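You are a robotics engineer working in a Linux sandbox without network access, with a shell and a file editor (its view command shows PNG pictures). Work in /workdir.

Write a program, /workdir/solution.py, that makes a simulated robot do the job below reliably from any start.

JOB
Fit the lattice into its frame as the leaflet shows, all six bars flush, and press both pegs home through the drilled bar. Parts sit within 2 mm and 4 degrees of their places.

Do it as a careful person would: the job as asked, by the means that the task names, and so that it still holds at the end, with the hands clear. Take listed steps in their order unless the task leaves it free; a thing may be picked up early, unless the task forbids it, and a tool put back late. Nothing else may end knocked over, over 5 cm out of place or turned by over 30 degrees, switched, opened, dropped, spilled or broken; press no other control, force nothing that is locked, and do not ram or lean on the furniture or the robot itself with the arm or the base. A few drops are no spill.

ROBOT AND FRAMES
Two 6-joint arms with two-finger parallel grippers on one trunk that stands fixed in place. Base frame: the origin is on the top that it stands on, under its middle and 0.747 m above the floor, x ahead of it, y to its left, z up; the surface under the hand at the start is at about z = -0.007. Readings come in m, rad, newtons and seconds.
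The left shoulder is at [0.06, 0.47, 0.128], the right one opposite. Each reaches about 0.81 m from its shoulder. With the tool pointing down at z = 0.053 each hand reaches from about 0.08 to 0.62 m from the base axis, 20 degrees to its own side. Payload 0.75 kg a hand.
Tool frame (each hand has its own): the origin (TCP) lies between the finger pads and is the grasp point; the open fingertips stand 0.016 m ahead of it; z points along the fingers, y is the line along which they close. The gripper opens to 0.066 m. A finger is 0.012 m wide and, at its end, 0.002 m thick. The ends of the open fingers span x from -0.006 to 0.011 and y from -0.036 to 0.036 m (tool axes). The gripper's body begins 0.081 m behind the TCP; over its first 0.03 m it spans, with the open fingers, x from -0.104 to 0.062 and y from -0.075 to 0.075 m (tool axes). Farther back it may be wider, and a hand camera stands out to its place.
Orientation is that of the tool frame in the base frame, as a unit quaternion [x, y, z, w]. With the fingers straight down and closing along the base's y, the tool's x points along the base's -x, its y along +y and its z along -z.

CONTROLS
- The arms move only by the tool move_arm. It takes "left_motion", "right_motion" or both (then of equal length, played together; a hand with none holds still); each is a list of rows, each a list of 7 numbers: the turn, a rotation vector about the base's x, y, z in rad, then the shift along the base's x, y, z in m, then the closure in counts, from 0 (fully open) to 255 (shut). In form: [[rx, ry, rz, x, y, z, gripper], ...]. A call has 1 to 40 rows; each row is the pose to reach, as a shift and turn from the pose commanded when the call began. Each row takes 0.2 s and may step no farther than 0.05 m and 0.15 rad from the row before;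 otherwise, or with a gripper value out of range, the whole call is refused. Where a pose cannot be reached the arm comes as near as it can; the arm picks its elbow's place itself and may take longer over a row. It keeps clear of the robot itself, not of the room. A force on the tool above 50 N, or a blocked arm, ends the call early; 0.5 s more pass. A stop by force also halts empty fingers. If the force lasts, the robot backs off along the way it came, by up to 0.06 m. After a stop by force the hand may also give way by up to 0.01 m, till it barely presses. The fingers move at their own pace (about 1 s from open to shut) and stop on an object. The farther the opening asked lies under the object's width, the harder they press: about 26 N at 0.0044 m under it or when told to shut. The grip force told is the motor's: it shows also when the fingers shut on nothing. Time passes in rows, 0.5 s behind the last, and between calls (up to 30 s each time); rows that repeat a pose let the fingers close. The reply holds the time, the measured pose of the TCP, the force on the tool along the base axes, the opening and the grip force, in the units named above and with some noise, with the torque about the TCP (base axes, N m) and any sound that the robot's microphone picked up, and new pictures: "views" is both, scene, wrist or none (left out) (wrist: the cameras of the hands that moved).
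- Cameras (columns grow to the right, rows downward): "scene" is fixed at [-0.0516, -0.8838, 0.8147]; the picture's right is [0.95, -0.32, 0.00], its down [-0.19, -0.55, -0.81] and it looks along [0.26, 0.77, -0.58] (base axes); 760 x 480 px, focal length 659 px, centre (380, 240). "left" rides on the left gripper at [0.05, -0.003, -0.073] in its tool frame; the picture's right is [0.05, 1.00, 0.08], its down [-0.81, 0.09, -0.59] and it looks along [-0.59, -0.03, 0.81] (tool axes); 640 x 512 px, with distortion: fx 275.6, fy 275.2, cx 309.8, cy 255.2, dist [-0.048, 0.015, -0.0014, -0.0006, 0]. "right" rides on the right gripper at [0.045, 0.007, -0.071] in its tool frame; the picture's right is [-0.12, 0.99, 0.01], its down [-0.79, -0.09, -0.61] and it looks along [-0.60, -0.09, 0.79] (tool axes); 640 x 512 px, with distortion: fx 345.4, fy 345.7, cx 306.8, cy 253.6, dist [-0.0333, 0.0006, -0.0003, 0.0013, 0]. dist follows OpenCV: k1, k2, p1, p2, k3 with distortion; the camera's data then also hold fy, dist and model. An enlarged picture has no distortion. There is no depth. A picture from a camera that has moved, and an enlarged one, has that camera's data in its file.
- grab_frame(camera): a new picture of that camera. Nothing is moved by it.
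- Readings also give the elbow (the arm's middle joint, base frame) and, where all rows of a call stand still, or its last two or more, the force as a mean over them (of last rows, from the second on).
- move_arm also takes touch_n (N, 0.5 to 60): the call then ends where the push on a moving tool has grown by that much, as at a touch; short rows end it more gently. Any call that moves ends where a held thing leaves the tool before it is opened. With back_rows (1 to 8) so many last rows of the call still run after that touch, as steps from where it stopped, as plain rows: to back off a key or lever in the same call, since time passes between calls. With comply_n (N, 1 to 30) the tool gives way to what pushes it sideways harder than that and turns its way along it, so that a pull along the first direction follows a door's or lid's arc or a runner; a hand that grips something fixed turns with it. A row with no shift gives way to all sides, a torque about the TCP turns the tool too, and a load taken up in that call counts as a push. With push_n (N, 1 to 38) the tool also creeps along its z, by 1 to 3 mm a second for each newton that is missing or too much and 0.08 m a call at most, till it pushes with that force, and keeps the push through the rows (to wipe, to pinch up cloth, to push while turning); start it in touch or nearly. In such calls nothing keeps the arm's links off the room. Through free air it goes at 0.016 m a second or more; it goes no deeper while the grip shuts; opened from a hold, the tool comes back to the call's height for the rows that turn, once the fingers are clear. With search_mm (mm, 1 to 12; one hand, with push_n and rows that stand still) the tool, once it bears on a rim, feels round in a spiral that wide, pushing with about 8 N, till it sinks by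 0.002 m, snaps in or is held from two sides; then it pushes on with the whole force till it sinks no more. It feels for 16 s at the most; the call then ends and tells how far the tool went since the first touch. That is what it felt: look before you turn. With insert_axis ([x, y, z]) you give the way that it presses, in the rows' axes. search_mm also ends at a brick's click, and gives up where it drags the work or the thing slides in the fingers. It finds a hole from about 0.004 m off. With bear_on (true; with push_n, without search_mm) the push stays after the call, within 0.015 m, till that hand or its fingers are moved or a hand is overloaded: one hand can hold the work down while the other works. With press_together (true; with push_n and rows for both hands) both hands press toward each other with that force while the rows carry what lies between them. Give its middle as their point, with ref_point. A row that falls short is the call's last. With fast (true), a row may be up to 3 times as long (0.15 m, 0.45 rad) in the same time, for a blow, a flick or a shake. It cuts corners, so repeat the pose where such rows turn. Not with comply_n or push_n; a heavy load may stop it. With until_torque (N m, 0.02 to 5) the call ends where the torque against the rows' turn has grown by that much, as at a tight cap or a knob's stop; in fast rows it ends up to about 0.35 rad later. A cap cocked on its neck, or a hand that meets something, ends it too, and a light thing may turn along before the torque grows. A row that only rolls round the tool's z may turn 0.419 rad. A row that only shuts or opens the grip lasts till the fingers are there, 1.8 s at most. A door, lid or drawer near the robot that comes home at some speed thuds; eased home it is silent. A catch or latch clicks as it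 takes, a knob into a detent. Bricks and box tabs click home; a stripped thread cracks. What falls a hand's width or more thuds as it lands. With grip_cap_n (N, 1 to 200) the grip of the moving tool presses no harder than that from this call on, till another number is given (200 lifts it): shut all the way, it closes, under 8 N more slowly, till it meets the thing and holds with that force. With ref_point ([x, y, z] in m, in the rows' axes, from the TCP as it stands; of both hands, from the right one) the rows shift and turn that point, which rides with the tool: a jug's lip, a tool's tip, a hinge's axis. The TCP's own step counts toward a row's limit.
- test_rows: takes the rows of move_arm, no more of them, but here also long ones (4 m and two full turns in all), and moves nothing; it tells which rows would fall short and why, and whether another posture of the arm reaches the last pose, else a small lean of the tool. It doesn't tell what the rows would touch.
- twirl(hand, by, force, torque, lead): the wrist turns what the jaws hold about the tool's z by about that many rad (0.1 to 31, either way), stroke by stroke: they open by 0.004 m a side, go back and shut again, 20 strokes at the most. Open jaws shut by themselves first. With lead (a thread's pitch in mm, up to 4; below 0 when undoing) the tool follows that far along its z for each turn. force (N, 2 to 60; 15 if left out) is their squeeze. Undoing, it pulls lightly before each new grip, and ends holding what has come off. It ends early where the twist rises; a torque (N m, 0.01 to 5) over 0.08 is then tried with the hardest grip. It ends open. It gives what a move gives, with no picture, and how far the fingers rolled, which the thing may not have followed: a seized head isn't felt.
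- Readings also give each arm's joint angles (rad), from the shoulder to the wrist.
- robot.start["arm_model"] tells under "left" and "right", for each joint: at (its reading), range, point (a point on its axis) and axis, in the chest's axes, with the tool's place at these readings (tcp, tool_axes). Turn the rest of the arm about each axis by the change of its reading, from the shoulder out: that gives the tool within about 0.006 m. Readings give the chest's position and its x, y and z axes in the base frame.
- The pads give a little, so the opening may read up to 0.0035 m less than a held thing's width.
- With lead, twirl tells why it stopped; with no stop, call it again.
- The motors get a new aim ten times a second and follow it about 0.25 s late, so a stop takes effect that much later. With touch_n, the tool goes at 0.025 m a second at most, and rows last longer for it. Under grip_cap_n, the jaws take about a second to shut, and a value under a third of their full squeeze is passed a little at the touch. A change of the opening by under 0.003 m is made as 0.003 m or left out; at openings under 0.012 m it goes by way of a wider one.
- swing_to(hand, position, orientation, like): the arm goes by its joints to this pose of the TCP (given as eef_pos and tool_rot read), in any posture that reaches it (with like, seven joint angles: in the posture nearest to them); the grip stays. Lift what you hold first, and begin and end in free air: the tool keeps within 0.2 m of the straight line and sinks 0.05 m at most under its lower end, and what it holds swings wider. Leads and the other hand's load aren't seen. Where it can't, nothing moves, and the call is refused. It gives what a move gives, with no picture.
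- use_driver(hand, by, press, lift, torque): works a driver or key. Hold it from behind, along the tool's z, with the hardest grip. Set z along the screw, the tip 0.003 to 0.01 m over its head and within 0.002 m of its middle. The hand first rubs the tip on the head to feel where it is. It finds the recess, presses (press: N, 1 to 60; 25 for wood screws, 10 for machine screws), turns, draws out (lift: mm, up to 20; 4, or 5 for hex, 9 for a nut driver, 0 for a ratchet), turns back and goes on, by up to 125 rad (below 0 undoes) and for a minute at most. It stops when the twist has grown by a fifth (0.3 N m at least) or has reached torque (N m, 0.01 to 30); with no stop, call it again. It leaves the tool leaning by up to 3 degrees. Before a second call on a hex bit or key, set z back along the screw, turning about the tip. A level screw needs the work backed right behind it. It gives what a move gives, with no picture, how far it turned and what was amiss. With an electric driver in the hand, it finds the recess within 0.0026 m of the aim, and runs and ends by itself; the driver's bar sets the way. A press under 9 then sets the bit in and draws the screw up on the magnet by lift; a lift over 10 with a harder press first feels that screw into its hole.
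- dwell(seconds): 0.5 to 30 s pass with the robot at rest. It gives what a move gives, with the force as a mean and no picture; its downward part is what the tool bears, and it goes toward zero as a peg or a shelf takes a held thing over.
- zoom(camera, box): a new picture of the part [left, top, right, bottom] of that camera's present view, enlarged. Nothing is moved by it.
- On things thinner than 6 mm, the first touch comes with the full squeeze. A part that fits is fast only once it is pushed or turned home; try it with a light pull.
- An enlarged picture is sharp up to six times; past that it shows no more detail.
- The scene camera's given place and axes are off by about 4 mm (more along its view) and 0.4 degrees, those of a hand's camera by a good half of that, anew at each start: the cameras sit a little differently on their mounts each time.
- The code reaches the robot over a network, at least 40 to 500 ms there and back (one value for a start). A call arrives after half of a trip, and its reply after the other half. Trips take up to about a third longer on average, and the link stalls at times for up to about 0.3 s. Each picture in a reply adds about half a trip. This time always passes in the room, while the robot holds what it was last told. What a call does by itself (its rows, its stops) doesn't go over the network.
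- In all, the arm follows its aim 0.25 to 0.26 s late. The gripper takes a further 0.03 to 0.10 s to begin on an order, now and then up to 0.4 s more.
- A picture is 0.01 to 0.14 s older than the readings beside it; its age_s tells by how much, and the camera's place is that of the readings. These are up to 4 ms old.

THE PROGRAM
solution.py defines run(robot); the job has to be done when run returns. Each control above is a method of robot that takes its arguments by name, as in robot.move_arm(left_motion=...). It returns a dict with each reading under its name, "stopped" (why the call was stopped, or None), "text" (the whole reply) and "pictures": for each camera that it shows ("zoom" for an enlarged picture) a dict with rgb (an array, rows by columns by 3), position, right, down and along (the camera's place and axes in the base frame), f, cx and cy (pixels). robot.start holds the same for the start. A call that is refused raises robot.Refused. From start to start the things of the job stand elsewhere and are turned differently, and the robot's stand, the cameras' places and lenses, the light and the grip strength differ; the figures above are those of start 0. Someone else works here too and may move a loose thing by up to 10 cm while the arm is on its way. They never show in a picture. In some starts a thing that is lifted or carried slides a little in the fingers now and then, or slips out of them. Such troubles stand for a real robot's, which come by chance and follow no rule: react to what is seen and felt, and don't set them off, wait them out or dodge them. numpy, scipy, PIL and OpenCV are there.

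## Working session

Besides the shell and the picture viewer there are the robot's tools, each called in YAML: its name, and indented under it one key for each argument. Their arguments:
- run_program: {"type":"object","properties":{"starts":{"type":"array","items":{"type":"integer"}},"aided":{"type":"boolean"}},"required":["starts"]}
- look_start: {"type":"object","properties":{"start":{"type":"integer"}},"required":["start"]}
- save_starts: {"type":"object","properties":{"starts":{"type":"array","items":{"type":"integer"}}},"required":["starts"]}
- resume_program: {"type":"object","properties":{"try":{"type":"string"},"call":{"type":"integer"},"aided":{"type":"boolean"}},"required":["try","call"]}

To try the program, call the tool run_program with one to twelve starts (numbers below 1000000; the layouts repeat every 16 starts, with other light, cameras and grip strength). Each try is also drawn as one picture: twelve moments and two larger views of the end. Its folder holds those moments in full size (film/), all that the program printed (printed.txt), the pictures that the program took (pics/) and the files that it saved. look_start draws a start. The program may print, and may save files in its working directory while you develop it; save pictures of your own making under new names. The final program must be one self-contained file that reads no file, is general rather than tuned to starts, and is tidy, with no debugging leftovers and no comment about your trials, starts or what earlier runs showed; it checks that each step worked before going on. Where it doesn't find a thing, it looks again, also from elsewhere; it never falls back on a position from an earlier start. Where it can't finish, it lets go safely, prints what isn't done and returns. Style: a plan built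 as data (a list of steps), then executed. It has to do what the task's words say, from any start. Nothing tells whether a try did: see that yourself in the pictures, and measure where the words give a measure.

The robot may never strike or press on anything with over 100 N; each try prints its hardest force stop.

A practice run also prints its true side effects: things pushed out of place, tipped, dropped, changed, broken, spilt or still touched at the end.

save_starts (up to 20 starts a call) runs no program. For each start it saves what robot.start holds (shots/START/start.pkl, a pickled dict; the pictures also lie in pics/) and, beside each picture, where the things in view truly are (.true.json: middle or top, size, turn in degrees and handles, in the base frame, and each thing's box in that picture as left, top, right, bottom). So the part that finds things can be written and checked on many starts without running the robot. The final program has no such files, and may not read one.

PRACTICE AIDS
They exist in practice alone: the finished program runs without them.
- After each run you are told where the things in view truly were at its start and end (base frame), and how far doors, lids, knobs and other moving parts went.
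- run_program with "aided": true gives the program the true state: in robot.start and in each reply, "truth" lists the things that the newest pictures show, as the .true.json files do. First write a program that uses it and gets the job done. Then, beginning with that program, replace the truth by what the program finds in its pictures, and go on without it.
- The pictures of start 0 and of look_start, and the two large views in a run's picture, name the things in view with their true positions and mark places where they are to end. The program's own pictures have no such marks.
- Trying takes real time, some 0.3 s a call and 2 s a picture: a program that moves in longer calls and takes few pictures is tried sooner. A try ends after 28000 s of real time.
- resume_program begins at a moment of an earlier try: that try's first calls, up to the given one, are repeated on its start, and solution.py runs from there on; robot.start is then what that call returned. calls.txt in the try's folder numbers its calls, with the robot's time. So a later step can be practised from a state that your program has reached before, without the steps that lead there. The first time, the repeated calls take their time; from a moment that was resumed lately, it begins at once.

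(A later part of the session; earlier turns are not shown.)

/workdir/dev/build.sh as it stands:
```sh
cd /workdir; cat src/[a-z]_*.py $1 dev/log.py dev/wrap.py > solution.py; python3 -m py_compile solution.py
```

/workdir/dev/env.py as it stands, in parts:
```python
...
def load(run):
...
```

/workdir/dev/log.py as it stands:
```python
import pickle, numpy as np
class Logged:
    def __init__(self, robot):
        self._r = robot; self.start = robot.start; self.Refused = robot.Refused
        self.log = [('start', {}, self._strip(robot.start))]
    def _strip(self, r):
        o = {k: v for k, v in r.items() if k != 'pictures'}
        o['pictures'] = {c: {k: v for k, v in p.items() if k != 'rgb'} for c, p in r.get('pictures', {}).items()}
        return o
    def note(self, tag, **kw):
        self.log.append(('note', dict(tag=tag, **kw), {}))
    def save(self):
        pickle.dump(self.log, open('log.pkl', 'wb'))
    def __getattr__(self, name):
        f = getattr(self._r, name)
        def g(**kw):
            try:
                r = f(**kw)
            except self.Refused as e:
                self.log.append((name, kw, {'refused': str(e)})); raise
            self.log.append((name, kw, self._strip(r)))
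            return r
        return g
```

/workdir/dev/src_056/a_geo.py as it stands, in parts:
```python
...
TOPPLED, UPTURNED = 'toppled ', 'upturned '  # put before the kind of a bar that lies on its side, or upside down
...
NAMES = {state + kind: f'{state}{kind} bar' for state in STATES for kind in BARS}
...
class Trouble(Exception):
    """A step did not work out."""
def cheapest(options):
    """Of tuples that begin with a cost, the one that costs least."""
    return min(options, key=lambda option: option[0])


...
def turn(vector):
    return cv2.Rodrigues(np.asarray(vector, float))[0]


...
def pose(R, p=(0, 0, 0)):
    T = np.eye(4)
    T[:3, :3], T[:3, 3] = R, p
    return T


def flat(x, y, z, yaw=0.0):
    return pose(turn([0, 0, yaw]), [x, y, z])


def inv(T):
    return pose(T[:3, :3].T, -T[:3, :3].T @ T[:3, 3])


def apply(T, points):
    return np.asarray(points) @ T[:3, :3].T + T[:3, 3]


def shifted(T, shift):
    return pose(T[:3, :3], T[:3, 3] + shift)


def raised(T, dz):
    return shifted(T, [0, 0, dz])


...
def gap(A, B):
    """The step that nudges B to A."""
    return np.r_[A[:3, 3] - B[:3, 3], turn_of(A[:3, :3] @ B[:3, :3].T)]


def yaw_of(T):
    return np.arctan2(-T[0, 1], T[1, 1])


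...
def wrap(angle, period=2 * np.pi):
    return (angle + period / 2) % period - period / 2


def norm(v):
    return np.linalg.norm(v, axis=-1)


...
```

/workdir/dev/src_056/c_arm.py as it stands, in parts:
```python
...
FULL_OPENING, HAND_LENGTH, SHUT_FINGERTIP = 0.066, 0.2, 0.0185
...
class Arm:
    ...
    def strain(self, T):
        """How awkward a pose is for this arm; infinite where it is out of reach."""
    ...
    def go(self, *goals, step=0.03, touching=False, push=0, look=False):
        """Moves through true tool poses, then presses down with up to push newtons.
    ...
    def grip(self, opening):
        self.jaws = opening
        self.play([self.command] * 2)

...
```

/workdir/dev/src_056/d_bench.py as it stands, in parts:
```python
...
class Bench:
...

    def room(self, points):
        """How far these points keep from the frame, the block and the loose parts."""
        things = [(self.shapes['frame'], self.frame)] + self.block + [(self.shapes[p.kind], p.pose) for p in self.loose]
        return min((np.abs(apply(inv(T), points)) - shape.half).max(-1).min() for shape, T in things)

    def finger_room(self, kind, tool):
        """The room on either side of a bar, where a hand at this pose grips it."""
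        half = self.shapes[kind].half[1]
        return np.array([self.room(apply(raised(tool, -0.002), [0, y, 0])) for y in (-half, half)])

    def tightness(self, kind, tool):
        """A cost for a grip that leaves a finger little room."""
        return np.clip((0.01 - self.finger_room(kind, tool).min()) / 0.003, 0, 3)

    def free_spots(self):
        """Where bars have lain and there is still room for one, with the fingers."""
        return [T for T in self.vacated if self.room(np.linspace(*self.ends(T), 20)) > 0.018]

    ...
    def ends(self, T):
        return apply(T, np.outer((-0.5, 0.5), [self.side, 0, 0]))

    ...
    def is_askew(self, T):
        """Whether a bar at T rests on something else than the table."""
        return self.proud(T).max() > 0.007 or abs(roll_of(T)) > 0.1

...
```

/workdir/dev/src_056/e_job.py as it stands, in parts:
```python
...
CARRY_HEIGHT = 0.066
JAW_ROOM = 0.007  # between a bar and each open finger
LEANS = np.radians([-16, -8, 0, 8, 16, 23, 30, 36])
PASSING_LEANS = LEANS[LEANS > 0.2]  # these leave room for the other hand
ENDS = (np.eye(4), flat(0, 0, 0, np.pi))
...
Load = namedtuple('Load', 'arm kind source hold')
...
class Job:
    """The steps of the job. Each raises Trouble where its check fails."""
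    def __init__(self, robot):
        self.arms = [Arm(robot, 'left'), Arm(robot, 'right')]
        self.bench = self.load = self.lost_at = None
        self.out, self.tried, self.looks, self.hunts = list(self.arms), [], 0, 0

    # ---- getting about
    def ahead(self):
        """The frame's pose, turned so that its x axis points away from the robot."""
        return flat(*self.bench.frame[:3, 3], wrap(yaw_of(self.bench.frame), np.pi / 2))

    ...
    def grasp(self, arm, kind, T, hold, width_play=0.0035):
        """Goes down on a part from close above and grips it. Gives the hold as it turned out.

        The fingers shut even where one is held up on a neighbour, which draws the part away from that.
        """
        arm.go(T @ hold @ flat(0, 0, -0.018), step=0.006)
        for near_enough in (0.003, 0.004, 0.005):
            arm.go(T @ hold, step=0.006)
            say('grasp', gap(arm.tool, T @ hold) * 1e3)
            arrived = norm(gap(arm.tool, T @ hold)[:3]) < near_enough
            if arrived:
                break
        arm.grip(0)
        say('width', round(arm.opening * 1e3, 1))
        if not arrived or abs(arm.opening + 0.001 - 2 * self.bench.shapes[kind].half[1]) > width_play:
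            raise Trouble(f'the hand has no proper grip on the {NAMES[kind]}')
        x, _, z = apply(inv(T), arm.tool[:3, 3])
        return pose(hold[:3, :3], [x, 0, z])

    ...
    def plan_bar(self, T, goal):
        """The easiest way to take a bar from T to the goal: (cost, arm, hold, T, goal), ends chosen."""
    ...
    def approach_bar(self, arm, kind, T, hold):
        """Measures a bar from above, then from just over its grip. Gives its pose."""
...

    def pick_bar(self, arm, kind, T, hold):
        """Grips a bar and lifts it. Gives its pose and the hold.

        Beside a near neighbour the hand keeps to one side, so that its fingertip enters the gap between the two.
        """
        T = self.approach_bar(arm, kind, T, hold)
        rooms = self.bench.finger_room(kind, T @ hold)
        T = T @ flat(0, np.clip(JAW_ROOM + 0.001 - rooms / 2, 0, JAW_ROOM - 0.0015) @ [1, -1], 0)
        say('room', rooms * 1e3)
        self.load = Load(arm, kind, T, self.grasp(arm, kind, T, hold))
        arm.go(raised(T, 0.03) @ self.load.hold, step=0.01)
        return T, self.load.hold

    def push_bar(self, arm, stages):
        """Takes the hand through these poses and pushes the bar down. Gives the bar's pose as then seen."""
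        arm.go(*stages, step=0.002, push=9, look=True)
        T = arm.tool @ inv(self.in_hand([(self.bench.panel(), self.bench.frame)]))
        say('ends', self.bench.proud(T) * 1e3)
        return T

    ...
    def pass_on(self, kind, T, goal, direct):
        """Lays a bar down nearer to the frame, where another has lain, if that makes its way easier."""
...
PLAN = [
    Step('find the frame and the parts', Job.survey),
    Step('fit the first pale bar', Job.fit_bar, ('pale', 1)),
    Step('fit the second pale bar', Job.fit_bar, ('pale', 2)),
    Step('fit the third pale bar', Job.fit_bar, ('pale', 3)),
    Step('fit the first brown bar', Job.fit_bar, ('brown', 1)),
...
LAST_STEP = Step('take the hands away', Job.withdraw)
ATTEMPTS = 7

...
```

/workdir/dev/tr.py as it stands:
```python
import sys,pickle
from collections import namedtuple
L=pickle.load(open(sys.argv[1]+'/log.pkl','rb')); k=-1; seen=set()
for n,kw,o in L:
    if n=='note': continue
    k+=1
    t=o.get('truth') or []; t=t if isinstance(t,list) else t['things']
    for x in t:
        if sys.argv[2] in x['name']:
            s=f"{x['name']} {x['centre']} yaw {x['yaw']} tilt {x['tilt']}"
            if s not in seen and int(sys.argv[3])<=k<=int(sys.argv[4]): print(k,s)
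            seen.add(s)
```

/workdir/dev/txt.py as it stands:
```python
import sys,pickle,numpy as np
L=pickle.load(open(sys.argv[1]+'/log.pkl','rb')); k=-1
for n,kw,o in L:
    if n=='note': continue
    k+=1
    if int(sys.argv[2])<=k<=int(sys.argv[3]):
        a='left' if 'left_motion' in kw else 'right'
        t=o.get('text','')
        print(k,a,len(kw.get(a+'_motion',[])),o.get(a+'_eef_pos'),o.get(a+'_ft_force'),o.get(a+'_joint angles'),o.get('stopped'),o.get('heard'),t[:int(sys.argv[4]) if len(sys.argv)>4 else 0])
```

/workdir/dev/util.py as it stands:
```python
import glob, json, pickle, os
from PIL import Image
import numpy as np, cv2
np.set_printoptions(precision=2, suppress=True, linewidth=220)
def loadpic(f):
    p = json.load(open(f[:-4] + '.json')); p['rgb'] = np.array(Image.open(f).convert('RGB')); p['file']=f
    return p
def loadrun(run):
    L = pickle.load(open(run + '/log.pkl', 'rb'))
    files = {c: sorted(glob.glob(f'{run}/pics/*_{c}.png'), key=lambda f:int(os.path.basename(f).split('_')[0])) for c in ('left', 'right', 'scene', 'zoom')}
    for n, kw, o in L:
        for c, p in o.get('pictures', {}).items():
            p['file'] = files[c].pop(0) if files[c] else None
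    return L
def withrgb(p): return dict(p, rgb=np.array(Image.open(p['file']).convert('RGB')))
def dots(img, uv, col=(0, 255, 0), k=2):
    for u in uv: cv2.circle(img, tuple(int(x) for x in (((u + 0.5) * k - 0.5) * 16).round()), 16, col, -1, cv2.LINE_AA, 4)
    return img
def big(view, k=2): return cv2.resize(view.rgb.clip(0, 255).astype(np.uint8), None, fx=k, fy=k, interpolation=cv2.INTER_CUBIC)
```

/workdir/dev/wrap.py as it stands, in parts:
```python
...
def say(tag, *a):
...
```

View /workdir/v/m.png

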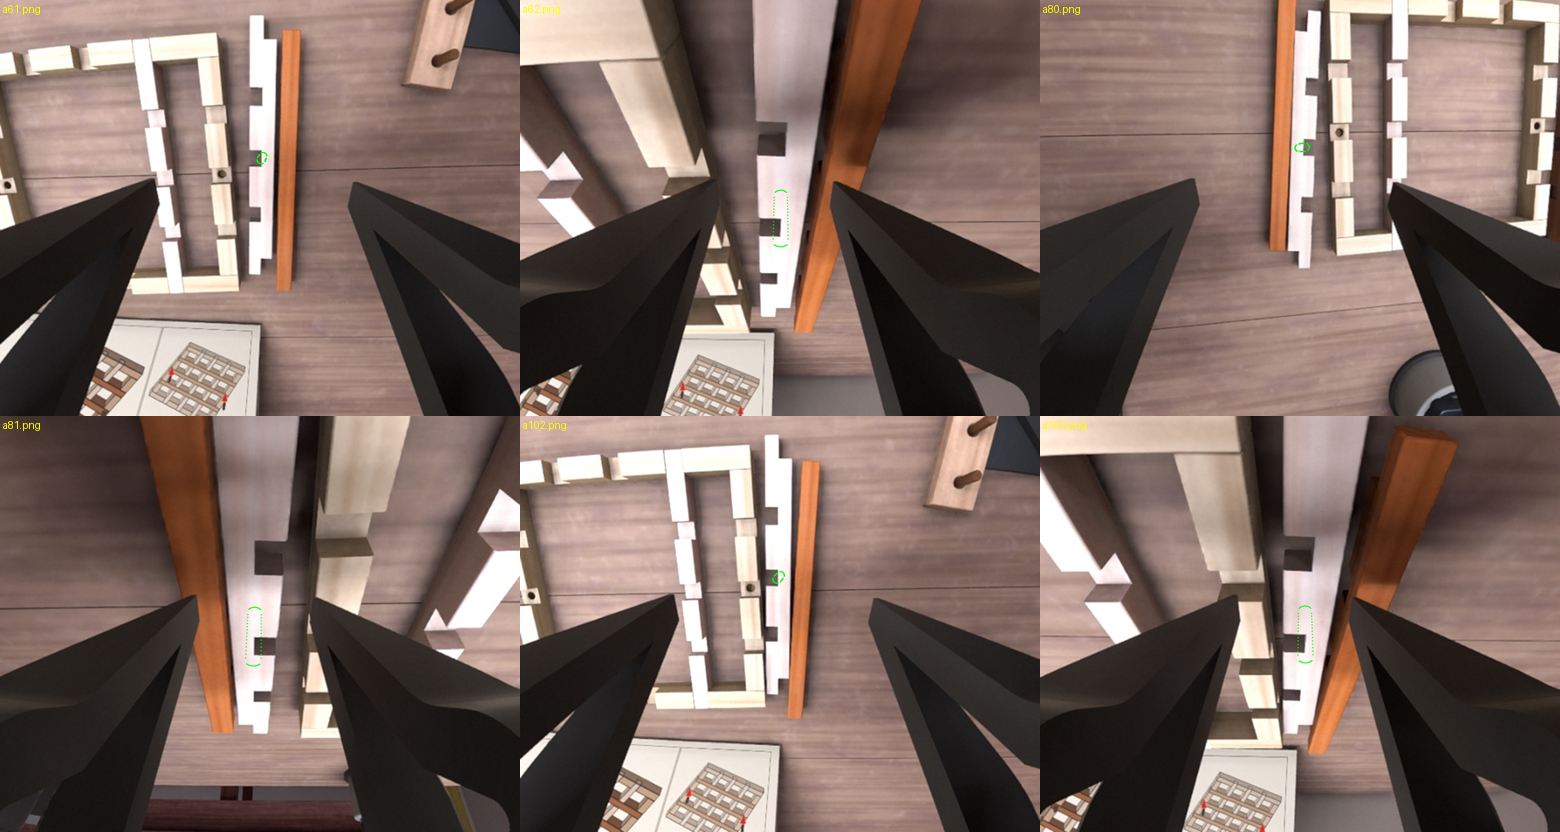

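```bash
cd /workdir && for r in runs/03[5-9]_* runs/04*_* runs/05*_*; do if grep -q 'left the tool' $r/printed.txt 2>/dev/null; then echo "$r $(grep -c Trying $r/printed.txt) $(grep 'left the tool' $r/printed.txt | cut -c1-40 | tr '\n' '|') $(tail -1 $r/printed.txt | cut -c1-30) $(grep -A12 'plan toppled\|plan leaning' $r/trace.txt 2>/dev/null | grep room | cut -d' ' -f3 | tr '\n' ' ')"; fi; done | cut -c1-230; ls -d runs/03[5-9]_* runs/04*_* runs/05*_* | wc -l; cat dev/drop4.py; cat dev/wrap.py
```

```text
runs/035_start25 3 Trying to fit the first pale bar: the le| All steps are done. 
runs/035_start75 2 Trying to fit the second brown bar: the | All steps are done. [34.7,11.2] 
runs/035_start79 1 Trying to fit the second pale bar: the l| All steps are done. 
runs/036_start25 1 Trying to fit the first pale bar: the le| All steps are done. 
runs/037_start100 1 Trying to fit the third pale bar: the ri| All steps are done. 
runs/037_start103 1 Trying to fit the first pale bar: the le| All steps are done. 
runs/037_start110 2 Trying to fit the first pale bar: the le| All steps are done. 
runs/040_start116 2 Trying to fit the second brown bar: the | All steps are done. 
runs/040_start126 7 Trying to fit the first pale bar: the le| Not done: fit the third pale b 
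runs/040_start391208 1 Trying to fit the third pale bar: the ri| All steps are done. 
runs/040_start40961 10 Trying to fit the second pale bar: the l| Not done: check that all bars  
runs/045_start129 2 Trying to fit the third pale bar: the ri| All steps are done. [39.8,15.8] [40.,17.6] 
runs/045_start132 3 Trying to fit the first pale bar: the le| All steps are done. [19.8,42.1] 
runs/046_start138 4 Trying to fit the first pale bar: the le| All steps are done. [96.,71.6] [97.4,73.] 
runs/046_start140 3 Trying to fit the first pale bar: the le|Trying to fit the third pale bar: the ri| All steps are done. [62.6,54.3] 
runs/046_start141 12 Trying to fit the first brown bar: the l| All steps are done. [19.1,1.7] [15.6,4.4] [15.3,3.1] [15.2,4.] [13.5,3.] [13.3,0.4] [12.5,1.4] [12.5,-0.1] [13.,8.8] [60.4,38.7] [53.,31.3] 
runs/046_start144 2 Trying to fit the second brown bar: the | All steps are done. [47.5,25.5] [45.4,23.4] 
runs/047_start160 1 Trying to fit the first brown bar: the l| All steps are done. 
runs/047_start164 2 Trying to fit the first pale bar: the le| All steps are done. 
runs/047_start168 8 Trying to set the first peg: the left ar| Not done: set the second peg;  
runs/053_start11 6 Trying to fit the third pale bar: the ri| Not done: set the first peg; p 
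runs/054_start10 3 Trying to set the first peg: the left ar| All steps are done. 
runs/054_start14 9 Trying to set the first peg: the left ar| Not done: set the second peg;  
runs/056_start1 14 Trying to fit the first pale bar: the le| Not done: set the second peg;  
runs/056_start3 11 Trying to set the first peg: the left ar|Trying to set the second peg: the left a| Not done: set the second peg;  
runs/056_start7 7 Trying to fit the second pale bar: the l| Not done: fit the second pale  [23.7,4.2] [-1.8,12.3] [8.8,5.] 
runs/056_start8 14 Trying to fit the first pale bar: the le|Trying to fit the first brown bar: the r| Not done: set the second peg;  
140

# practice only: lets one bar go on its way, rolled, to exercise the recovery
_fetch = Job.fetch_bar
FORCED = {(0.234, 0.168): (5, 3, 0.64), (0.313, -0.017): (0, 2, 0.68)}
def _dropping(self, kind, T, goal):
    if not hasattr(self, 'rng'):
        self.rng = np.random.default_rng(int(abs(self.arms[0].bias[0]) * 1e8)); self.which = self.rng.integers(6); self.nth = -1
        self.forced = [v for k, v in FORCED.items() if norm(self.bench.frame[:2, 3] - k) < 0.012]
        if self.forced:
            self.which = self.forced[0][0]
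    self.nth += 1
    if self.nth != self.which:
        return _fetch(self, kind, T, goal)
    cost, arm, hold, T, goal = self.plan_bar(T, goal)
    if cost > 5:
        cost, arm, hold, T, goal = self.plan_bar(self.pass_on(kind, T, goal, cost), goal)
    T, hold = self.pick_bar(arm, kind, T, hold)
    way = [S @ hold for S in self.bar_route(T, goal)]
    line = arm.line(way[-2], way[-1], 0.01)
    over = [i for i, S in enumerate(line) if (np.abs(apply(inv(self.bench.frame), np.linspace(*self.bench.ends(S @ inv(hold)), 20))[:, :2]).max(1) < self.bench.side / 2).any()]
    i = min(int(1.3 * self.rng.random() * over[0]), len(line) - 1)
    roll = self.rng.choice([-1, 1]) * self.rng.uniform(0.3, 0.8)
    if self.forced:
        _, i, roll = self.forced[0]
    S = raised(line[i] @ inv(hold), 0.02)
    arm.go(*way[:-1], line[i], S @ hold, S @ pose(turn([roll, 0, 0])) @ hold, step=0.02)
    arm.grip(0.05)
    raise Trouble('TEST DROP %s %d/%d roll %.2f' % (kind, i, len(line), roll))
Job.fetch_bar = _dropping
del PLAN[7:11]

import traceback
_LOG = None
def say(tag, *a):
    if _LOG is not None:
        _LOG.note(tag, args=[tuple(x) if isinstance(x, tuple) else str(x) if isinstance(x, Exception) else x for x in a])
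    f = lambda x: np.array2string(np.asarray(x, float), precision=2 if np.abs(x).max() < 2 else 1, suppress_small=True, max_line_width=200, separator=',').replace(' ', '') if isinstance(x, np.ndarray) and x.size else str(x)
    if a and isinstance(a[0], Fit):
        d = gap(inv(a[1]) @ a[0].pose, np.eye(4)) * 1e3
        s = '%.2f/%d %s' % (a[0].support, a[0].count, f(d.round(1)))
    elif tag == 'side': s = str(a[0])
    else: s = ' '.join(f(x) for x in a)
    line = '%d %s %s' % (sum(n != 'note' for n, _, _ in _LOG.log) - 1 if _LOG else 0, tag, s)
    if _LOG is None: print(line)
    else: open('trace.txt', 'a').write(line + '\n')
_run = run
def run(robot):
    global _LOG
    _LOG = Logged(robot)
    try:
        _run(_LOG)
    except Exception:
        print(traceback.format_exc()[-300:])
    finally:
        _LOG.save()
```

```bash
cd /workdir && sed -n 1,118p src/a_geo.py; grep -n "def \|^class \|^[A-Z_, ]* = " src/b_vis.py
```

```text
"""Fits a six-bar lattice into its frame and pegs it.

The hand cameras map the table and calibrate both arms against the frame. Every part is then
measured from close by, picked, measured again in the hand, seated and checked in a picture.
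"""
import contextlib
import itertools
from collections import namedtuple

import cv2
import numpy as np
from scipy.spatial.transform import Rotation

# Proportions of the kit, as fractions of the frame's side. The side itself is measured.
WIDTH, HEIGHT, RAIL, SPACING, NOTCH, LAP = 0.0634, 0.0975, 0.0761, 0.229, 0.0652, 0.0768
UPPER_CUT, LOWER_CUT = 0.0483, 0.0499
HOLE_AT, HOLE_RADIUS, PEG_RADIUS, PEG_LENGTH = 0.462, 0.0168, 0.016, 0.144
BLOCK, PEG_AT, PEG_FOOT = (0.339, 0.153, 0.085), 0.085, 0.0425

BARS = ('pale', 'brown', 'drilled')
TOPPLED, UPTURNED = 'toppled ', 'upturned '  # put before the kind of a bar that lies on its side, or upside down
STATES = ('', TOPPLED, UPTURNED)
NAMES = {state + kind: f'{state}{kind} bar' for state in STATES for kind in BARS}
NAMES.update(peg='peg', block='peg block', frame='frame')


class Trouble(Exception):
    """A step did not work out."""


def cheapest(options):
    """Of tuples that begin with a cost, the one that costs least."""
    return min(options, key=lambda option: option[0])


def best_first(matches):
    """Tuples that begin with a rating, from the highest down."""
    return sorted(matches, key=lambda match: -match[0])


# ---------------------------------------------------------------- poses (4 x 4 matrices)

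def turn(vector):
    return cv2.Rodrigues(np.asarray(vector, float))[0]


def turn_of(R):
    return Rotation.from_matrix(R).as_rotvec()


def pose(R, p=(0, 0, 0)):
    T = np.eye(4)
    T[:3, :3], T[:3, 3] = R, p
    return T


def flat(x, y, z, yaw=0.0):
    return pose(turn([0, 0, yaw]), [x, y, z])


def inv(T):
    return pose(T[:3, :3].T, -T[:3, :3].T @ T[:3, 3])


def apply(T, points):
    return np.asarray(points) @ T[:3, :3].T + T[:3, 3]


def shifted(T, shift):
    return pose(T[:3, :3], T[:3, 3] + shift)


def raised(T, dz):
    return shifted(T, [0, 0, dz])


def nudged(T, step):
    """T after a shift step[:3] and a turn step[3:] about its own origin, both in base axes."""
    return pose(turn(step[3:]) @ T[:3, :3], T[:3, 3] + step[:3])


def about(point, vector):
    """The motion that turns about a point."""
    return pose(turn(vector), point - turn(vector) @ point)


def gap(A, B):
    """The step that nudges B to A."""
    return np.r_[A[:3, 3] - B[:3, 3], turn_of(A[:3, :3] @ B[:3, :3].T)]


def yaw_of(T):
    return np.arctan2(-T[0, 1], T[1, 1])


def roll_of(T):
    return np.arctan2(T[2, 1], T[2, 2])


def unrolled(T):
    return T @ pose(turn([-roll_of(T), 0, 0]))


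def wrap(angle, period=2 * np.pi):
    return (angle + period / 2) % period - period / 2


def norm(v):
    return np.linalg.norm(v, axis=-1)


def unit(v):
    return v / (norm(v)[..., None] + 1e-12)


def hand_turn(yaw, lean=0.0):
    """A hand that points down, its camera looking along yaw, its fingers swung that way by lean."""
    return turn([0, 0, yaw]) @ turn([0, -lean, 0]) @ np.diag([-1.0, 1.0, -1.0])
5:LIGHT = np.array([0.3, 0.35, 0.35])
6:RED = np.array([1.0, -0.4, -0.6])
7:WARM = LIGHT + 2 * RED
8:BROWN = np.array([0.85, -0.5, -0.5])
10:DOWEL_PROBES = np.array([[[(along, side * (1 + out), 0) for along in np.linspace(-0.8, 0.8, 5)]
15:class View:
18:    def __init__(self, picture):
33:    def mask(self, corners, covered):
38:    def project(self, points):
50:    def sample(self, uv, image=None):
56:    def shows(self, uv):
61:class Timber:
64:    def __init__(self, size, cuts, holes, tint):
94:    def distance(self, T, points):
99:    def hides(self, T, view, points):
110:    def edges(self, T, view):
123:class Dowel:
126:    def __init__(self, radius, length):
129:    def edges(self, T, view):
141:    def contrast(self, middles, axes, views):
157:    def search(self, point, views):
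170:def make_shape(kind, side):
198:def edge_hits(view, uv, tangent, normal, tint, reach):
218:def edge_evidence(shape, T, view, others, reach, tinted):
238:def fit(shape, T, views, spread, others=(), reach=0.004, tinted=True):
258:        T = nudged(T, step)
263:def merit(found):
267:def lengthwise(T, span):
272:def fit_along(shape, T, views, spread, others=(), span=0.025):
274:    T = fit(shape, T, views, spread, others, reach=0.006).pose
278:def darkness(views, point, radius, cover=None):
291:def brownness(points, views):
298:class Chart:
300:    CELL = 0.002
302:    def __init__(self, views, z, low, high):
312:    def inflow(self, tint):
321:    def spots(self, tint, count):
328:    def matches(self, shape, count, span=180):
```

```bash
cd /workdir && cat dev/resume.py; echo ------; cat dev/probe.py; echo ------; cat dev/env.py; cat dev/ed.py; sed -n 40,66p runs/056_start7/calls.txt | cut -c1-120
```

```text
# practice only: for tries resumed after a slip, which have not seen where the bars lay
_free = Bench.free_spots
def _spots(self):
    self.vacated += [flat(0.29, 0.24, self.frame[2, 3], 0.17)]
    return _free(self)
Bench.free_spots = _spots
del PLAN[4:]
_init = Job.__init__
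def _init2(self, robot):
    start = dict(robot.start); start['pictures'] = {}
    for name in ('left', 'right'):
        reply = robot.grab_frame(camera=name)
        start['pictures'].update(reply['pictures'])
    reply = robot.dwell(seconds=0.5)
    start.update({k: v for k, v in reply.items() if k != 'pictures'})
    robot.start = start
    _init(self, robot)
Job.__init__ = _init2
------
def run(robot):
    r = robot.grab_frame(camera='left')
    print({k[5:]: robot.start[k] for k in ('left_eef_pos', 'left_ft_force', 'left_opening')})
    for x in r['truth'] if isinstance(r['truth'], list) else r['truth']['things']:
        if 'dark peg' in x['name']: print(x['centre'], x['yaw'], x['tilt'])
------
import sys,time,glob; sys.path.insert(0,'/workdir/dev')
exec(''.join(open(f).read() for f in sorted(glob.glob('/workdir/src/[a-z]_*.py'))+['/workdir/dev/log.py','/workdir/dev/wrap.py']))
from util import *; from mont import mont; from lay import layout
class Fake: pass
def load(run):
    Lg=loadrun(run); r=Fake(); r.start=dict(Lg[0][2]); P=dict(r.start['pictures'])
    for n,kw,o in Lg[1:3]:
        if n=='grab_frame': P.update(o['pictures']); o['pictures']={}
    if Lg[1][0]=='grab_frame': r.start.update(Lg[3][2])
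    r.start['pictures']={c:withrgb(p) for c,p in P.items()}
    job=Job(r); arms=job.arms; V=[]; k=0
    for n,kw,o in Lg[1:]:
        if n=='note' and kw['tag']=='side':
            for a,(b,m) in zip(arms,kw['args'][1]): a.bias,a.mount=b,m
            job.L,job.FT=kw['args'][0],kw['args'][2]
    for n,kw,o in Lg[1:]:
        k+=n!='note'
        if n=='note' and V: V[-1].notes.append(kw)
        for a in arms:
            if a.name in o.get('pictures',{}):
                o=dict(o,pictures={a.name:withrgb(o['pictures'][a.name])}); a.note(o); V.append(a.view); a.view.call=k; a.view.tool=a.tool; a.view.notes=[]
    job.log=Lg
    return job,V
def loadcal(s,n='009'):
    job,V=load(f'runs/{n}_start{s}'); FT,L,c=pickle.load(open(f'runs/{n}_start{s}/cal.pkl','rb'))
    for a,(b,m) in zip(job.arms,c): a.bias,a.mount=b,m
    for v in V: v.pose=v.arm.camera(v.joints)[0]
    return job,V,FT,L
def overlay(v,items,k=2):
    im=big(v,k)
    for (sh,T),col in zip(items,[(0,255,0),(255,0,255),(0,200,255),(255,255,0)]*5): dots(im,v.project(sh.edges(T,v)[0]).clip(-999,2000),col,k)
    return im
def fakebench(L):
    b=Bench.__new__(Bench); b.side=L; b.height=HEIGHT*L; b.shapes={k:make_shape(k,L) for k in ('frame','pale','brown','drilled','block','peg')}
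    b.filled=[Place(k,l) for k in('pale','brown','drilled') for l in LINES[k]]; b.loose,b.block,b.vacated=[],[],[]
    return b
def crop(v,p,r=40,k=4,pts=(),mask=False):
    c=v.project(p).round().astype(int); rgb=v.rgb.copy()
    if mask: rgb[...,2]+=90*v.robot_mask
    im=cv2.getRectSubPix(rgb.clip(0,255).astype(np.uint8),(2*r+1,2*r+1),(float(c[0]),float(c[1]))); im=cv2.resize(im,None,fx=k,fy=k,interpolation=cv2.INTER_CUBIC)
    for P,col in zip(pts,[(0,255,0),(255,0,255),(0,200,255)]):
        for u in (v.project(P)-c+r+0.5)*k: cv2.circle(im,tuple(int(x) for x in u.clip(-99,9999)),0,col,1)
    return im
def sheet(ims,cols,f='v/m.png'):
    ims=list(ims)+[np.zeros_like(ims[0])]*(-len(ims)%cols)
    Image.fromarray(np.vstack([np.hstack(ims[i:i+cols]) for i in range(0,len(ims),cols)])).save(f)
def sub(f,a,b):
    s=open(f).read(); assert s.count(a)==1,(f,a,s.count(a)); open(f,'w').write(s.replace(a,b))
def cut(f,a,b,new):
    s=open(f).read(); i=s.index(a); j=s.index(b,i) if b else len(s); open(f,'w').write(s[:i]+new+s[j:])
A,B,C,D,J=['/workdir/src/'+x for x in ('a_geo.py','b_vis.py','c_arm.py','d_bench.py','e_job.py')]
40 159.0 s move_arm
41 160.5 s move_arm
42 162.0 s move_arm
43 163.5 s move_arm
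44 167.3 s move_arm
45 168.9 s move_arm
46 169.8 s move_arm
47 171.0 s move_arm
48 172.7 s move_arm
49 177.2 s move_arm
50 179.4 s move_arm
51 181.7 s move_arm
52 183.9 s move_arm
53 185.5 s move_arm
54 188.5 s move_arm
55 191.8 s move_arm
56 194.0 s move_arm
57 196.2 s move_arm
58 198.4 s move_arm
59 200.1 s move_arm
60 230.8 s move_arm
61 233.6 s move_arm
62 237.1 s move_arm
63 239.2 s move_arm
64 240.9 s move_arm
65 241.8 s move_arm
66 243.1 s move_arm
```

```bash
cd /workdir && python3 - <<'E'
import glob,re
R=[]
for f in sorted(glob.glob('runs/0[3-5]*/trace.txt')):
    L=open(f).read().splitlines()
    for i,l in enumerate(L):
        if ' room ' in l:
            r=eval(l.split(' ',2)[2]); plan=[x for x in L[:i] if ' plan ' in x or 'relay' in x][-1].split()[2]
            g=[x for x in L[i+1:i+7] if ' grasp ' in x or 'width' in x or 'TROUBLE' in x]
            R.append((min(r),r,f[5:-10],plan,' | '.join(x.split(' ',1)[1][:26] for x in g[-3:])))
print(len(R))
for x in sorted(R)[:45]: print(x[1:])
E
```

```text
Traceback (most recent call last):
  File "<stdin>", line 7, in <module>
IndexError: list index out of range
```

```bash
cd /workdir && python3 - <<'E'
import glob,re
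R=[]
for f in sorted(glob.glob('runs/0[3-5]*/trace.txt')):
    L=open(f).read().splitlines()
    for i,l in enumerate(L):
        if re.match(r'\d+ room ',l):
            r=eval(l.split(' ',2)[2]); plan=(['0 0 ?']+[x for x in L[:i] if ' plan ' in x or 'relay' in x])[-1].split()[2]
            g=[x for x in L[i+1:i+7] if ' grasp ' in x or 'width' in x or 'TROUBLE' in x]
            R.append((min(r),r,f[5:-10],plan,' | '.join(x.split(' ',1)[1][:22] for x in g[-3:])))
print(len(R))
for x in sorted(R)[:36]: print(*x[1:])
E
```

```text
544
[-1.8, 12.3] 056_start7 toppled grasp [7.4,-9.2,18.1,- | width 0.0 | TROUBLE the hand has n
[12.5, -0.1] 046_start141 toppled grasp [1.,-8.2,19.5,-4 | width 0.0 | TROUBLE the hand has n
[13.3, 0.4] 046_start141 toppled grasp [2.1,-9.3,20.8,- | width 0.0 | TROUBLE the hand has n
[1.2, 17.0] 045_start135 upturned grasp [3.2,-9.3,15.1,- | width 14.1 | TROUBLE the hand has n
[12.5, 1.4] 046_start141 toppled grasp [1.7,-8.4,20.7,- | width 0.0 | TROUBLE the hand has n
[15.4, 1.4] 045_start133 pale grasp [0.5,-1.8,2.4,-7 | grasp [0.8,-1.3,1.4,-8 | width 13.9
[19.1, 1.7] 046_start141 toppled grasp [0.7,-9.,20.6,-3 | width 0.0 | TROUBLE the hand has n
[2.1, 17.3] 036_start76 pale grasp [1.3,-0.8,14.8,- | grasp [1.3,-0.8,14.9,- | TROUBLE the hand does 
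[2.3, 17.5] 036_start76 pale grasp [0.8,-1.4,14.7,- | grasp [0.8,-1.5,14.6,- | TROUBLE the hand does 
[2.7, 17.9] 036_start76 pale grasp [1.3,-2.5,14.3,- | grasp [1.3,-2.3,14.3,- | TROUBLE the hand does 
[13.5, 3.0] 046_start141 toppled grasp [-0.4,-8.8,20.9, | width 0.0 | TROUBLE the hand has n
[3.1, 18.4] 036_start76 pale grasp [0.7,-1.,14.2,-2 | grasp [0.7,-0.9,14.2,- | TROUBLE the hand does 
[15.3, 3.1] 046_start141 toppled grasp [-0.2,-7.4,20.2, | width 0.0 | TROUBLE the hand has n
[15.2, 4.0] 046_start141 toppled grasp [-0.9,-6.7,20.7, | width 0.0 | TROUBLE the hand has n
[23.7, 4.2] 056_start7 toppled TROUBLE the left arm s
[15.6, 4.4] 046_start141 toppled grasp [1.8,-10.5,20.8, | width 0.0 | TROUBLE the hand has n
[4.8, 20.6] 045_start135 upturned grasp [0.6,-0.3,1.1,4. | width 15.2
[8.8, 5.0] 056_start7 toppled grasp [0.9,-2.6,6.9,-2 | width 23.1 | TROUBLE the hand has n
[5.7, 21.0] 036_start75 pale grasp [0.2,-1.5,1.9,-5
[29.7, 6.4] 045_start136 toppled grasp [-1.5,4.,6.,11.8 | width 22.3 | TROUBLE the hand has n
[6.9, 22.0] 036_start77 pale grasp [-0.2,-0.6,1.4,-
[8.1, 32.2] 046_start147 toppled grasp [0.7,-2.7,1.2,-4 | grasp [0.8,-0.1,0.1,2. | width 23.1
[13.0, 8.8] 046_start141 toppled grasp [-0.6,1.6,-1.4,1 | width 22.3
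[33.9, 9.7] 045_start131 toppled grasp [0.3,-0.5,-0.2,- | width 23.0
[10.5, 25.1] 046_start148 pale grasp [-1.1,0.5,1.2,0. | width 13.9
[34.7, 11.2] 035_start75 toppled grasp [0.78,1.54,0.9,- | grasp [0.5,-0.1,-0.2,-
[28.8, 13.1] 055_start7 brown grasp [1.1,-1.2,0.5,2. | width 15.0
[29.1, 13.3] 045_start135 brown grasp [-1.2,-0.4,0.1,- | width 15.0
[13.7, 28.8] 046_start141 pale grasp [-0.7,-0.3,-0.5, | width 14.5
[30.1, 14.4] 036_start78 pale grasp [0.8,-1.2,-0.1,1
[14.8, 30.3] 042_start126 upturned grasp [0.5,0.3,2.1,-6. | width 15.0
[29.9, 14.8] 054_start12 pale grasp [2.,0.,2.,-0.,-3 | width 14.5
[15.2, 30.4] 045_start139 pale grasp [-0.4,-0.4,-0.,- | width 14.4
[15.3, 30.4] 046_start141 pale grasp [-0.4,-0.8,-0.1, | width 14.5 | TROUBLE TEST DROP pale
[15.4, 30.1] 053_start8 pale grasp [-0.2,1.1,0.1,-3 | width 14.7
[15.4, 30.6] 035_start75 pale grasp [0.1,0.2,0.9,-2.
```

```bash
cd /workdir && cat > /tmp/e1.py <<'E'
import sys; sys.path.insert(0,'/workdir/dev'); from ed import *
cut(D,'    def room(self, points):','    def tightness(self','''    def room(self, points):
        """How far each point keeps from the frame, the block and the loose parts."""
        things = [(self.shapes['frame'], self.frame)] + self.block + [(self.shapes[p.kind], p.pose) for p in self.loose]
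        return np.min([(np.abs(apply(inv(T), points)) - shape.half).max(-1) for shape, T in things], axis=0)

    def finger_room(self, kind, tool):
        """The gaps on either side of a bar, along the y axis of a hand that grips it at this pose."""
        ys = self.shapes[kind].half[1] + 0.001 * np.arange(0.5, 30)
        points = [[[(x, side * y, 0.012) for x in (-0.007, 0.011)] for y in ys] for side in (-1, 1)]
        return 0.001 * np.cumprod(self.room(apply(tool, points)).min(-1) > 0, axis=1).sum(1)

''')
sub(D,"self.room(np.linspace(*self.ends(T), 20)) > 0.018","self.room(np.linspace(*self.ends(T), 20)).min() > 0.018")
sub(J,"JAW_ROOM = 0.007  # between a bar and each open finger\n","JAW_ROOM = 0.007  # between a bar and each open finger\nFINGER_ROOM = 0.015  # a gap beside a bar that a finger enters with ease\n")
cut(J,'    def pick_bar(self','    def push_bar(self','''    def drag_clear(self, arm, kind, T, hold, rooms):
        """Drags a bar away from a neighbour under the shut fingertips, and shoves the opposite one aside with it."""
        spot = [hold[0, 3], 0, self.bench.shapes[kind].half[2]]
        touch = T @ pose(hold[:3, :3], spot) @ flat(-0.002, 0, -SHUT_FINGERTIP)
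        way, clear = 1 if rooms[0] < rooms[1] else -1, FINGER_ROOM - rooms.min()
        strokes = [clear + FINGER_ROOM + 0.003, clear - 0.002] if rooms.sum() < 2 * FINGER_ROOM else [clear + 0.002]
        arm.grip(0)
        arm.go(raised(touch, 0.006), step=0.006)
        arm.go(*[raised(touch, -0.004) @ flat(0, way * y, 0) for y in [0] + strokes], step=0.002, touching=True)
        say('dragged', np.array(strokes) * 1e3 * way, gap(arm.tool, touch) * 1e3, arm.force)
        arm.go(raised(arm.tool, 0.04), step=0.008, touching=True)

    def pick_bar(self, arm, kind, T, hold):
        """Grips a bar and lifts it. Gives its pose and the hold.

        A finger that has a neighbour beside it keeps closer to the bar, so that its tip enters the gap.
        """
        T = self.approach_bar(arm, kind, T, hold)
        rooms, half = self.bench.finger_room(kind, T @ hold), self.bench.shapes[kind].half
        say('room', rooms * 1e3)
        hemmed_in = rooms.min() < (0.008 if TOPPLED in kind else 0.005) and not self.bench.is_askew(T)
        self.dragged = hemmed_in and not self.dragged
        if self.dragged:
            self.drag_clear(arm, kind, T, hold, rooms)
            raise Trouble(f'the {NAMES[kind]} had to be dragged clear first')
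        plays = np.clip(rooms / 2 - 0.002, 0.0015, JAW_ROOM)
        T = shifted(T, (T @ hold)[:3, 1] * (plays[1] - plays[0]) / 2)
        arm.jaws = 2 * half[1] + plays.sum()
        self.load = Load(arm, kind, T, self.grasp(arm, kind, T, hold))
        arm.go(raised(T, 0.03) @ self.load.hold, step=0.01)
        return T, self.load.hold

''')
sub(J,"        self.out, self.tried, self.looks, self.hunts = list(self.arms), [], 0, 0\n","        self.out, self.tried, self.looks, self.hunts, self.dragged = list(self.arms), [], 0, 0, False\n")
sub(J,"""            if arrived:
                break
        arm.grip(0)""","""            if arrived or arm.force[2] > 20:
                break
        arm.grip(0)""")
sub(J,"ATTEMPTS = 7","ATTEMPTS = 9")
E
python3 /tmp/e1.py && grep -n "\.room(" src/*.py && cat > dev/resume2.py <<'E'

# practice only: for resumed tries
del PLAN[4:]
_init = Job.__init__
def _init2(self, robot):
    start = dict(robot.start); start['pictures'] = {}
    for name in ('left', 'right'):
        reply = robot.grab_frame(camera=name)
        start['pictures'].update(reply['pictures'])
    reply = robot.dwell(seconds=0.5)
    start.update({k: v for k, v in reply.items() if k != 'pictures'})
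    robot.start = start
    _init(self, robot)
Job.__init__ = _init2
E
sh dev/build.sh dev/resume2.py
```

```text
src/d_bench.py:98:        return 0.001 * np.cumprod(self.room(apply(tool, points)).min(-1) > 0, axis=1).sum(1)
src/d_bench.py:106:        return [T for T in self.vacated if self.room(np.linspace(*self.ends(T), 20)).min() > 0.018]
```

resume_program:
  try: "056_start7"
  call: 50
  aided: true

```text
start 7: the program ran to its end; ended at 498 s after 88 calls; force stops 0; side effects: none; picture: runs/057_start7/film.png
truly, at the start (base frame, m): lattice frame middle [0.317, 0.042, 0.007], turned -82.0 degrees; pale lattice bar middle [0.356, 0.414, 0.007], turned 22.0 degrees; pale lattice bar middle [0.301, 0.257, 0.007], turned 6.0 degrees; pale lattice bar middle [0.295, -0.219, 0.007], turned -176.0 degrees; brown lattice bar middle [0.32, -0.118, 0.007], turned 5.0 degrees; drilled lattice bar middle [0.346, -0.176, 0.007], turned -3.0 degrees; brown lattice bar middle [0.297, 0.219, 0.007], turned -177.0 degrees; dark peg middle [0.145, 0.344, 0.024], turned -48.0 degrees; dark peg middle [0.187, 0.341, 0.024], turned 171.0 degrees; guide bar middle [0.507, -0.47, 0.003], turned -86.0 degrees; brass spacer middle [0.375, -0.306, 0.006], turned -113.0 degrees; short rail blank middle [0.262, -0.575, 0.006], turned -51.0 degrees; drill jig leaflet middle [0.668, -0.511, 0.132], turned -83.0 degrees; peg block middle [0.166, 0.343, 0.006], turned -4.0 degrees; bush block middle [0.412, -0.768, 0.005], turned 7.0 degrees
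truly, at the end (base frame, m): lattice frame middle [0.322, 0.04, 0.007], turned -82.0 degrees; pale lattice bar middle [0.314, 0.096, 0.007], turned 8.0 degrees; pale lattice bar middle [0.331, -0.016, 0.007], turned -172.0 degrees; pale lattice bar middle [0.322, 0.039, 0.007], turned -172.0 degrees; brown lattice bar middle [0.32, -0.118, 0.007], turned 5.0 degrees; drilled lattice bar middle [0.346, -0.176, 0.007], turned -3.0 degrees; brown lattice bar middle [0.296, 0.223, 0.007], turned -177.0 degrees; dark peg middle [0.145, 0.344, 0.024], turned -48.0 degrees; dark peg middle [0.187, 0.341, 0.024], turned 171.0 degrees; brass spacer middle [0.285, -0.376, 0.006], turned -67.0 degrees; peg block middle [0.166, 0.343, 0.006], turned -4.0 degrees; short rail blank middle [0.262, -0.575, 0.006], turned -51.0 degrees; brass spacer middle [0.375, -0.306, 0.006], turned -113.0 degrees; trial dowel middle [0.135, 0.656, 0.025], turned -82.0 degrees; guide bar middle [0.507, -0.47, 0.003], turned -86.0 degrees; trial dowel middle [0.13, 0.695, 0.025], turned -82.0 degrees
Trying to fit the first pale bar: the toppled pale bar had to be dragged clear first
All steps are done.
```

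```bash
cd /workdir && grep -v ' over \|bear\|candidate\| way \|holes' runs/057_start7/trace.txt | cut -c1-150 | sed -n 4,32p; python3 dev/txt.py runs/057_start7 25 30 0 | cut -c1-70; python3 dev/tr.py runs/057_start7 'lattice' 20 44 | grep -v '\-0\.[12]'
```

```text
23 refound 0.87/918 [-0.7,-0.1,-0.7,-0.5,1.5,-1.4]
23 plan toppled  left 2.95 16.0 0
25 bar 0.98/241 [-0.6,1.1,-2.,-0.3,2.7,1.2]
26 bar 0.99/205 [-1.3,0.,-0.7,0.,6.8,0.1]
26 shifted -0.1
26 room [22.,5.]
29 dragged [-28.,-8.] [1.7,-12.9,-1.5,-14.7,-6.5,5.9] [1.,-7.7,1.7]
30 TROUBLE the toppled pale bar had to be dragged clear first
44 refound 0.88/974 [-2.5,-0.4,-0.7,-2.9,2.5,6.2]
44 plan toppled  left 0.96 16.0 0
46 bar 0.99/238 [-0.9,1.5,-0.9,-0.7,1.3,1.]
47 bar 0.99/204 [-0.5,-0.8,-0.8,0.3,5.5,0.1]
47 shifted -0.08
47 room [14.,16.]
49 grasp [-1.3,0.1,0.,-3.1,0.8,2.3]
50 width 23.1
52 meet 0.12 [0.21,0.06,0.15] [-35.,0.,90.]
53 held 0.98/134 [0.6,0.2,1.1,-0.1,9.7,-4.8]
54 bar 0.93/181 [0.9,0.6,2.2,11.5,-8.8,-4.1]
55 bar 0.94/174 [0.2,0.4,-0.,2.2,0.2,-0.3]
57 grasp [-0.7,-0.3,0.3,-1.2,3.8,-1.4]
58 width 15.0
62 held 0.93/160 [-0.7,0.2,0.3,-0.2,5.,-0.6]
62 frame 0.92/233 [2.1,2.1,1.,2.,1.4,2.2]
66 held 0.92/153 [0.1,-0.,-0.2,-0.1,3.,0.9]
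66 ends [0.21,0.51]
70 frame 0.84/1037 [-0.9,-4.5,0.4,-0.9,-2.3,-1.4]
70 CHECK 0.82/186 [-0.2,-0.1,0.,-0.1,-1.3,-0.3]
70 plan pale right 0.92 16.0 [3.9,8.7]
25 left 11 [0.2855, 0.2014, 0.2078] [-4.9, 4.7, -3.3] [0.717, 0.054, 0
26 left 11 [0.2321, 0.1937, 0.0529] [1.1, -0.3, 3.6] [1.162, 0.012, 0.
27 left 2 [0.2318, 0.1943, 0.0524] [1.4, 0.3, 3.3] [1.162, 0.012, 0.0,
28 left 4 [0.2357, 0.1972, 0.0338] [-0.2, 0.5, 1.8] [1.15, 0.063, 0.0,
29 left 32 [0.2398, 0.1821, 0.0265] [1.0, -7.7, 1.7] [1.157, 0.112, 0.
30 left 6 [0.2407, 0.18, 0.0648] [-0.3, 0.4, -5.9] [1.157, 0.033, 0.0,
29 lattice frame [0.32, 0.041, 0.007] yaw -82.0 tilt 0
29 pale lattice bar [0.312, 0.097, 0.007] yaw 8.0 tilt 0
29 pale lattice bar [0.289, 0.184, 0.003] yaw 4.0 tilt 90
30 pale lattice bar [0.289, 0.185, 0.003] yaw 3.0 tilt 90
```

```bash
cd /workdir && cat > dev/drop5.py <<'E'

# practice only: lets one bar go right beside a neighbour, to exercise the recovery
_fetch = Job.fetch_bar
def _dropping(self, kind, T, goal):
    if not hasattr(self, 'rng'):
        self.rng = np.random.default_rng(int(abs(self.arms[0].bias[0]) * 1e8)); self.which = self.rng.integers(4); self.nth = -1
    self.nth += 1
    if self.nth != self.which:
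        return _fetch(self, kind, T, goal)
    bench = self.bench
    cost, arm, hold, T, goal = self.plan_bar(T, goal)
    if cost > 5:
        cost, arm, hold, T, goal = self.plan_bar(self.pass_on(kind, T, goal, cost), goal)
    T, hold = self.pick_bar(arm, kind, T, hold)
    roll = self.rng.choice([0, -1, 1, -1, 1]) * self.rng.uniform(0.65, 0.9)
    d = self.rng.uniform(0.009, 0.012) if roll == 0 else self.rng.uniform(0.014, 0.024)
    spots = []
    for S, half in [(self.ahead(), bench.side / 2)] + [(p.pose, 0.0075) for p in bench.loose if p.kind != 'peg']:
        for s in (-1, 1):
            P = S @ flat(0, s * (half + d), 0)
            P = flat(*P[:3, 3], yaw_of(T) + wrap(yaw_of(P) - yaw_of(T), np.pi))
            spots.append((norm(gap(P, T)[:3]) + 0.1 * self.rng.random() + arm.strain(raised(P, 0.06) @ pose(turn([roll, 0, 0])) @ hold) / 20, P))
    S = raised(cheapest(spots)[1], 0.06 if roll else 0.02)
    arm.go(raised(T, 0.066) @ hold, flat(*S[:2, 3], T[2, 3] + 0.066, yaw_of(S)) @ hold, step=0.02)
    arm.go(S @ pose(turn([roll, 0, 0])) @ hold, step=0.008)
    arm.grip(0.035 if roll else 0.022)
    raise Trouble('TEST DROP %s d %.0f roll %.2f' % (kind, d * 1e3, roll))
Job.fetch_bar = _dropping
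del PLAN[7:11]
E
sh dev/build.sh dev/drop5.py
```

```text
(no output)
```

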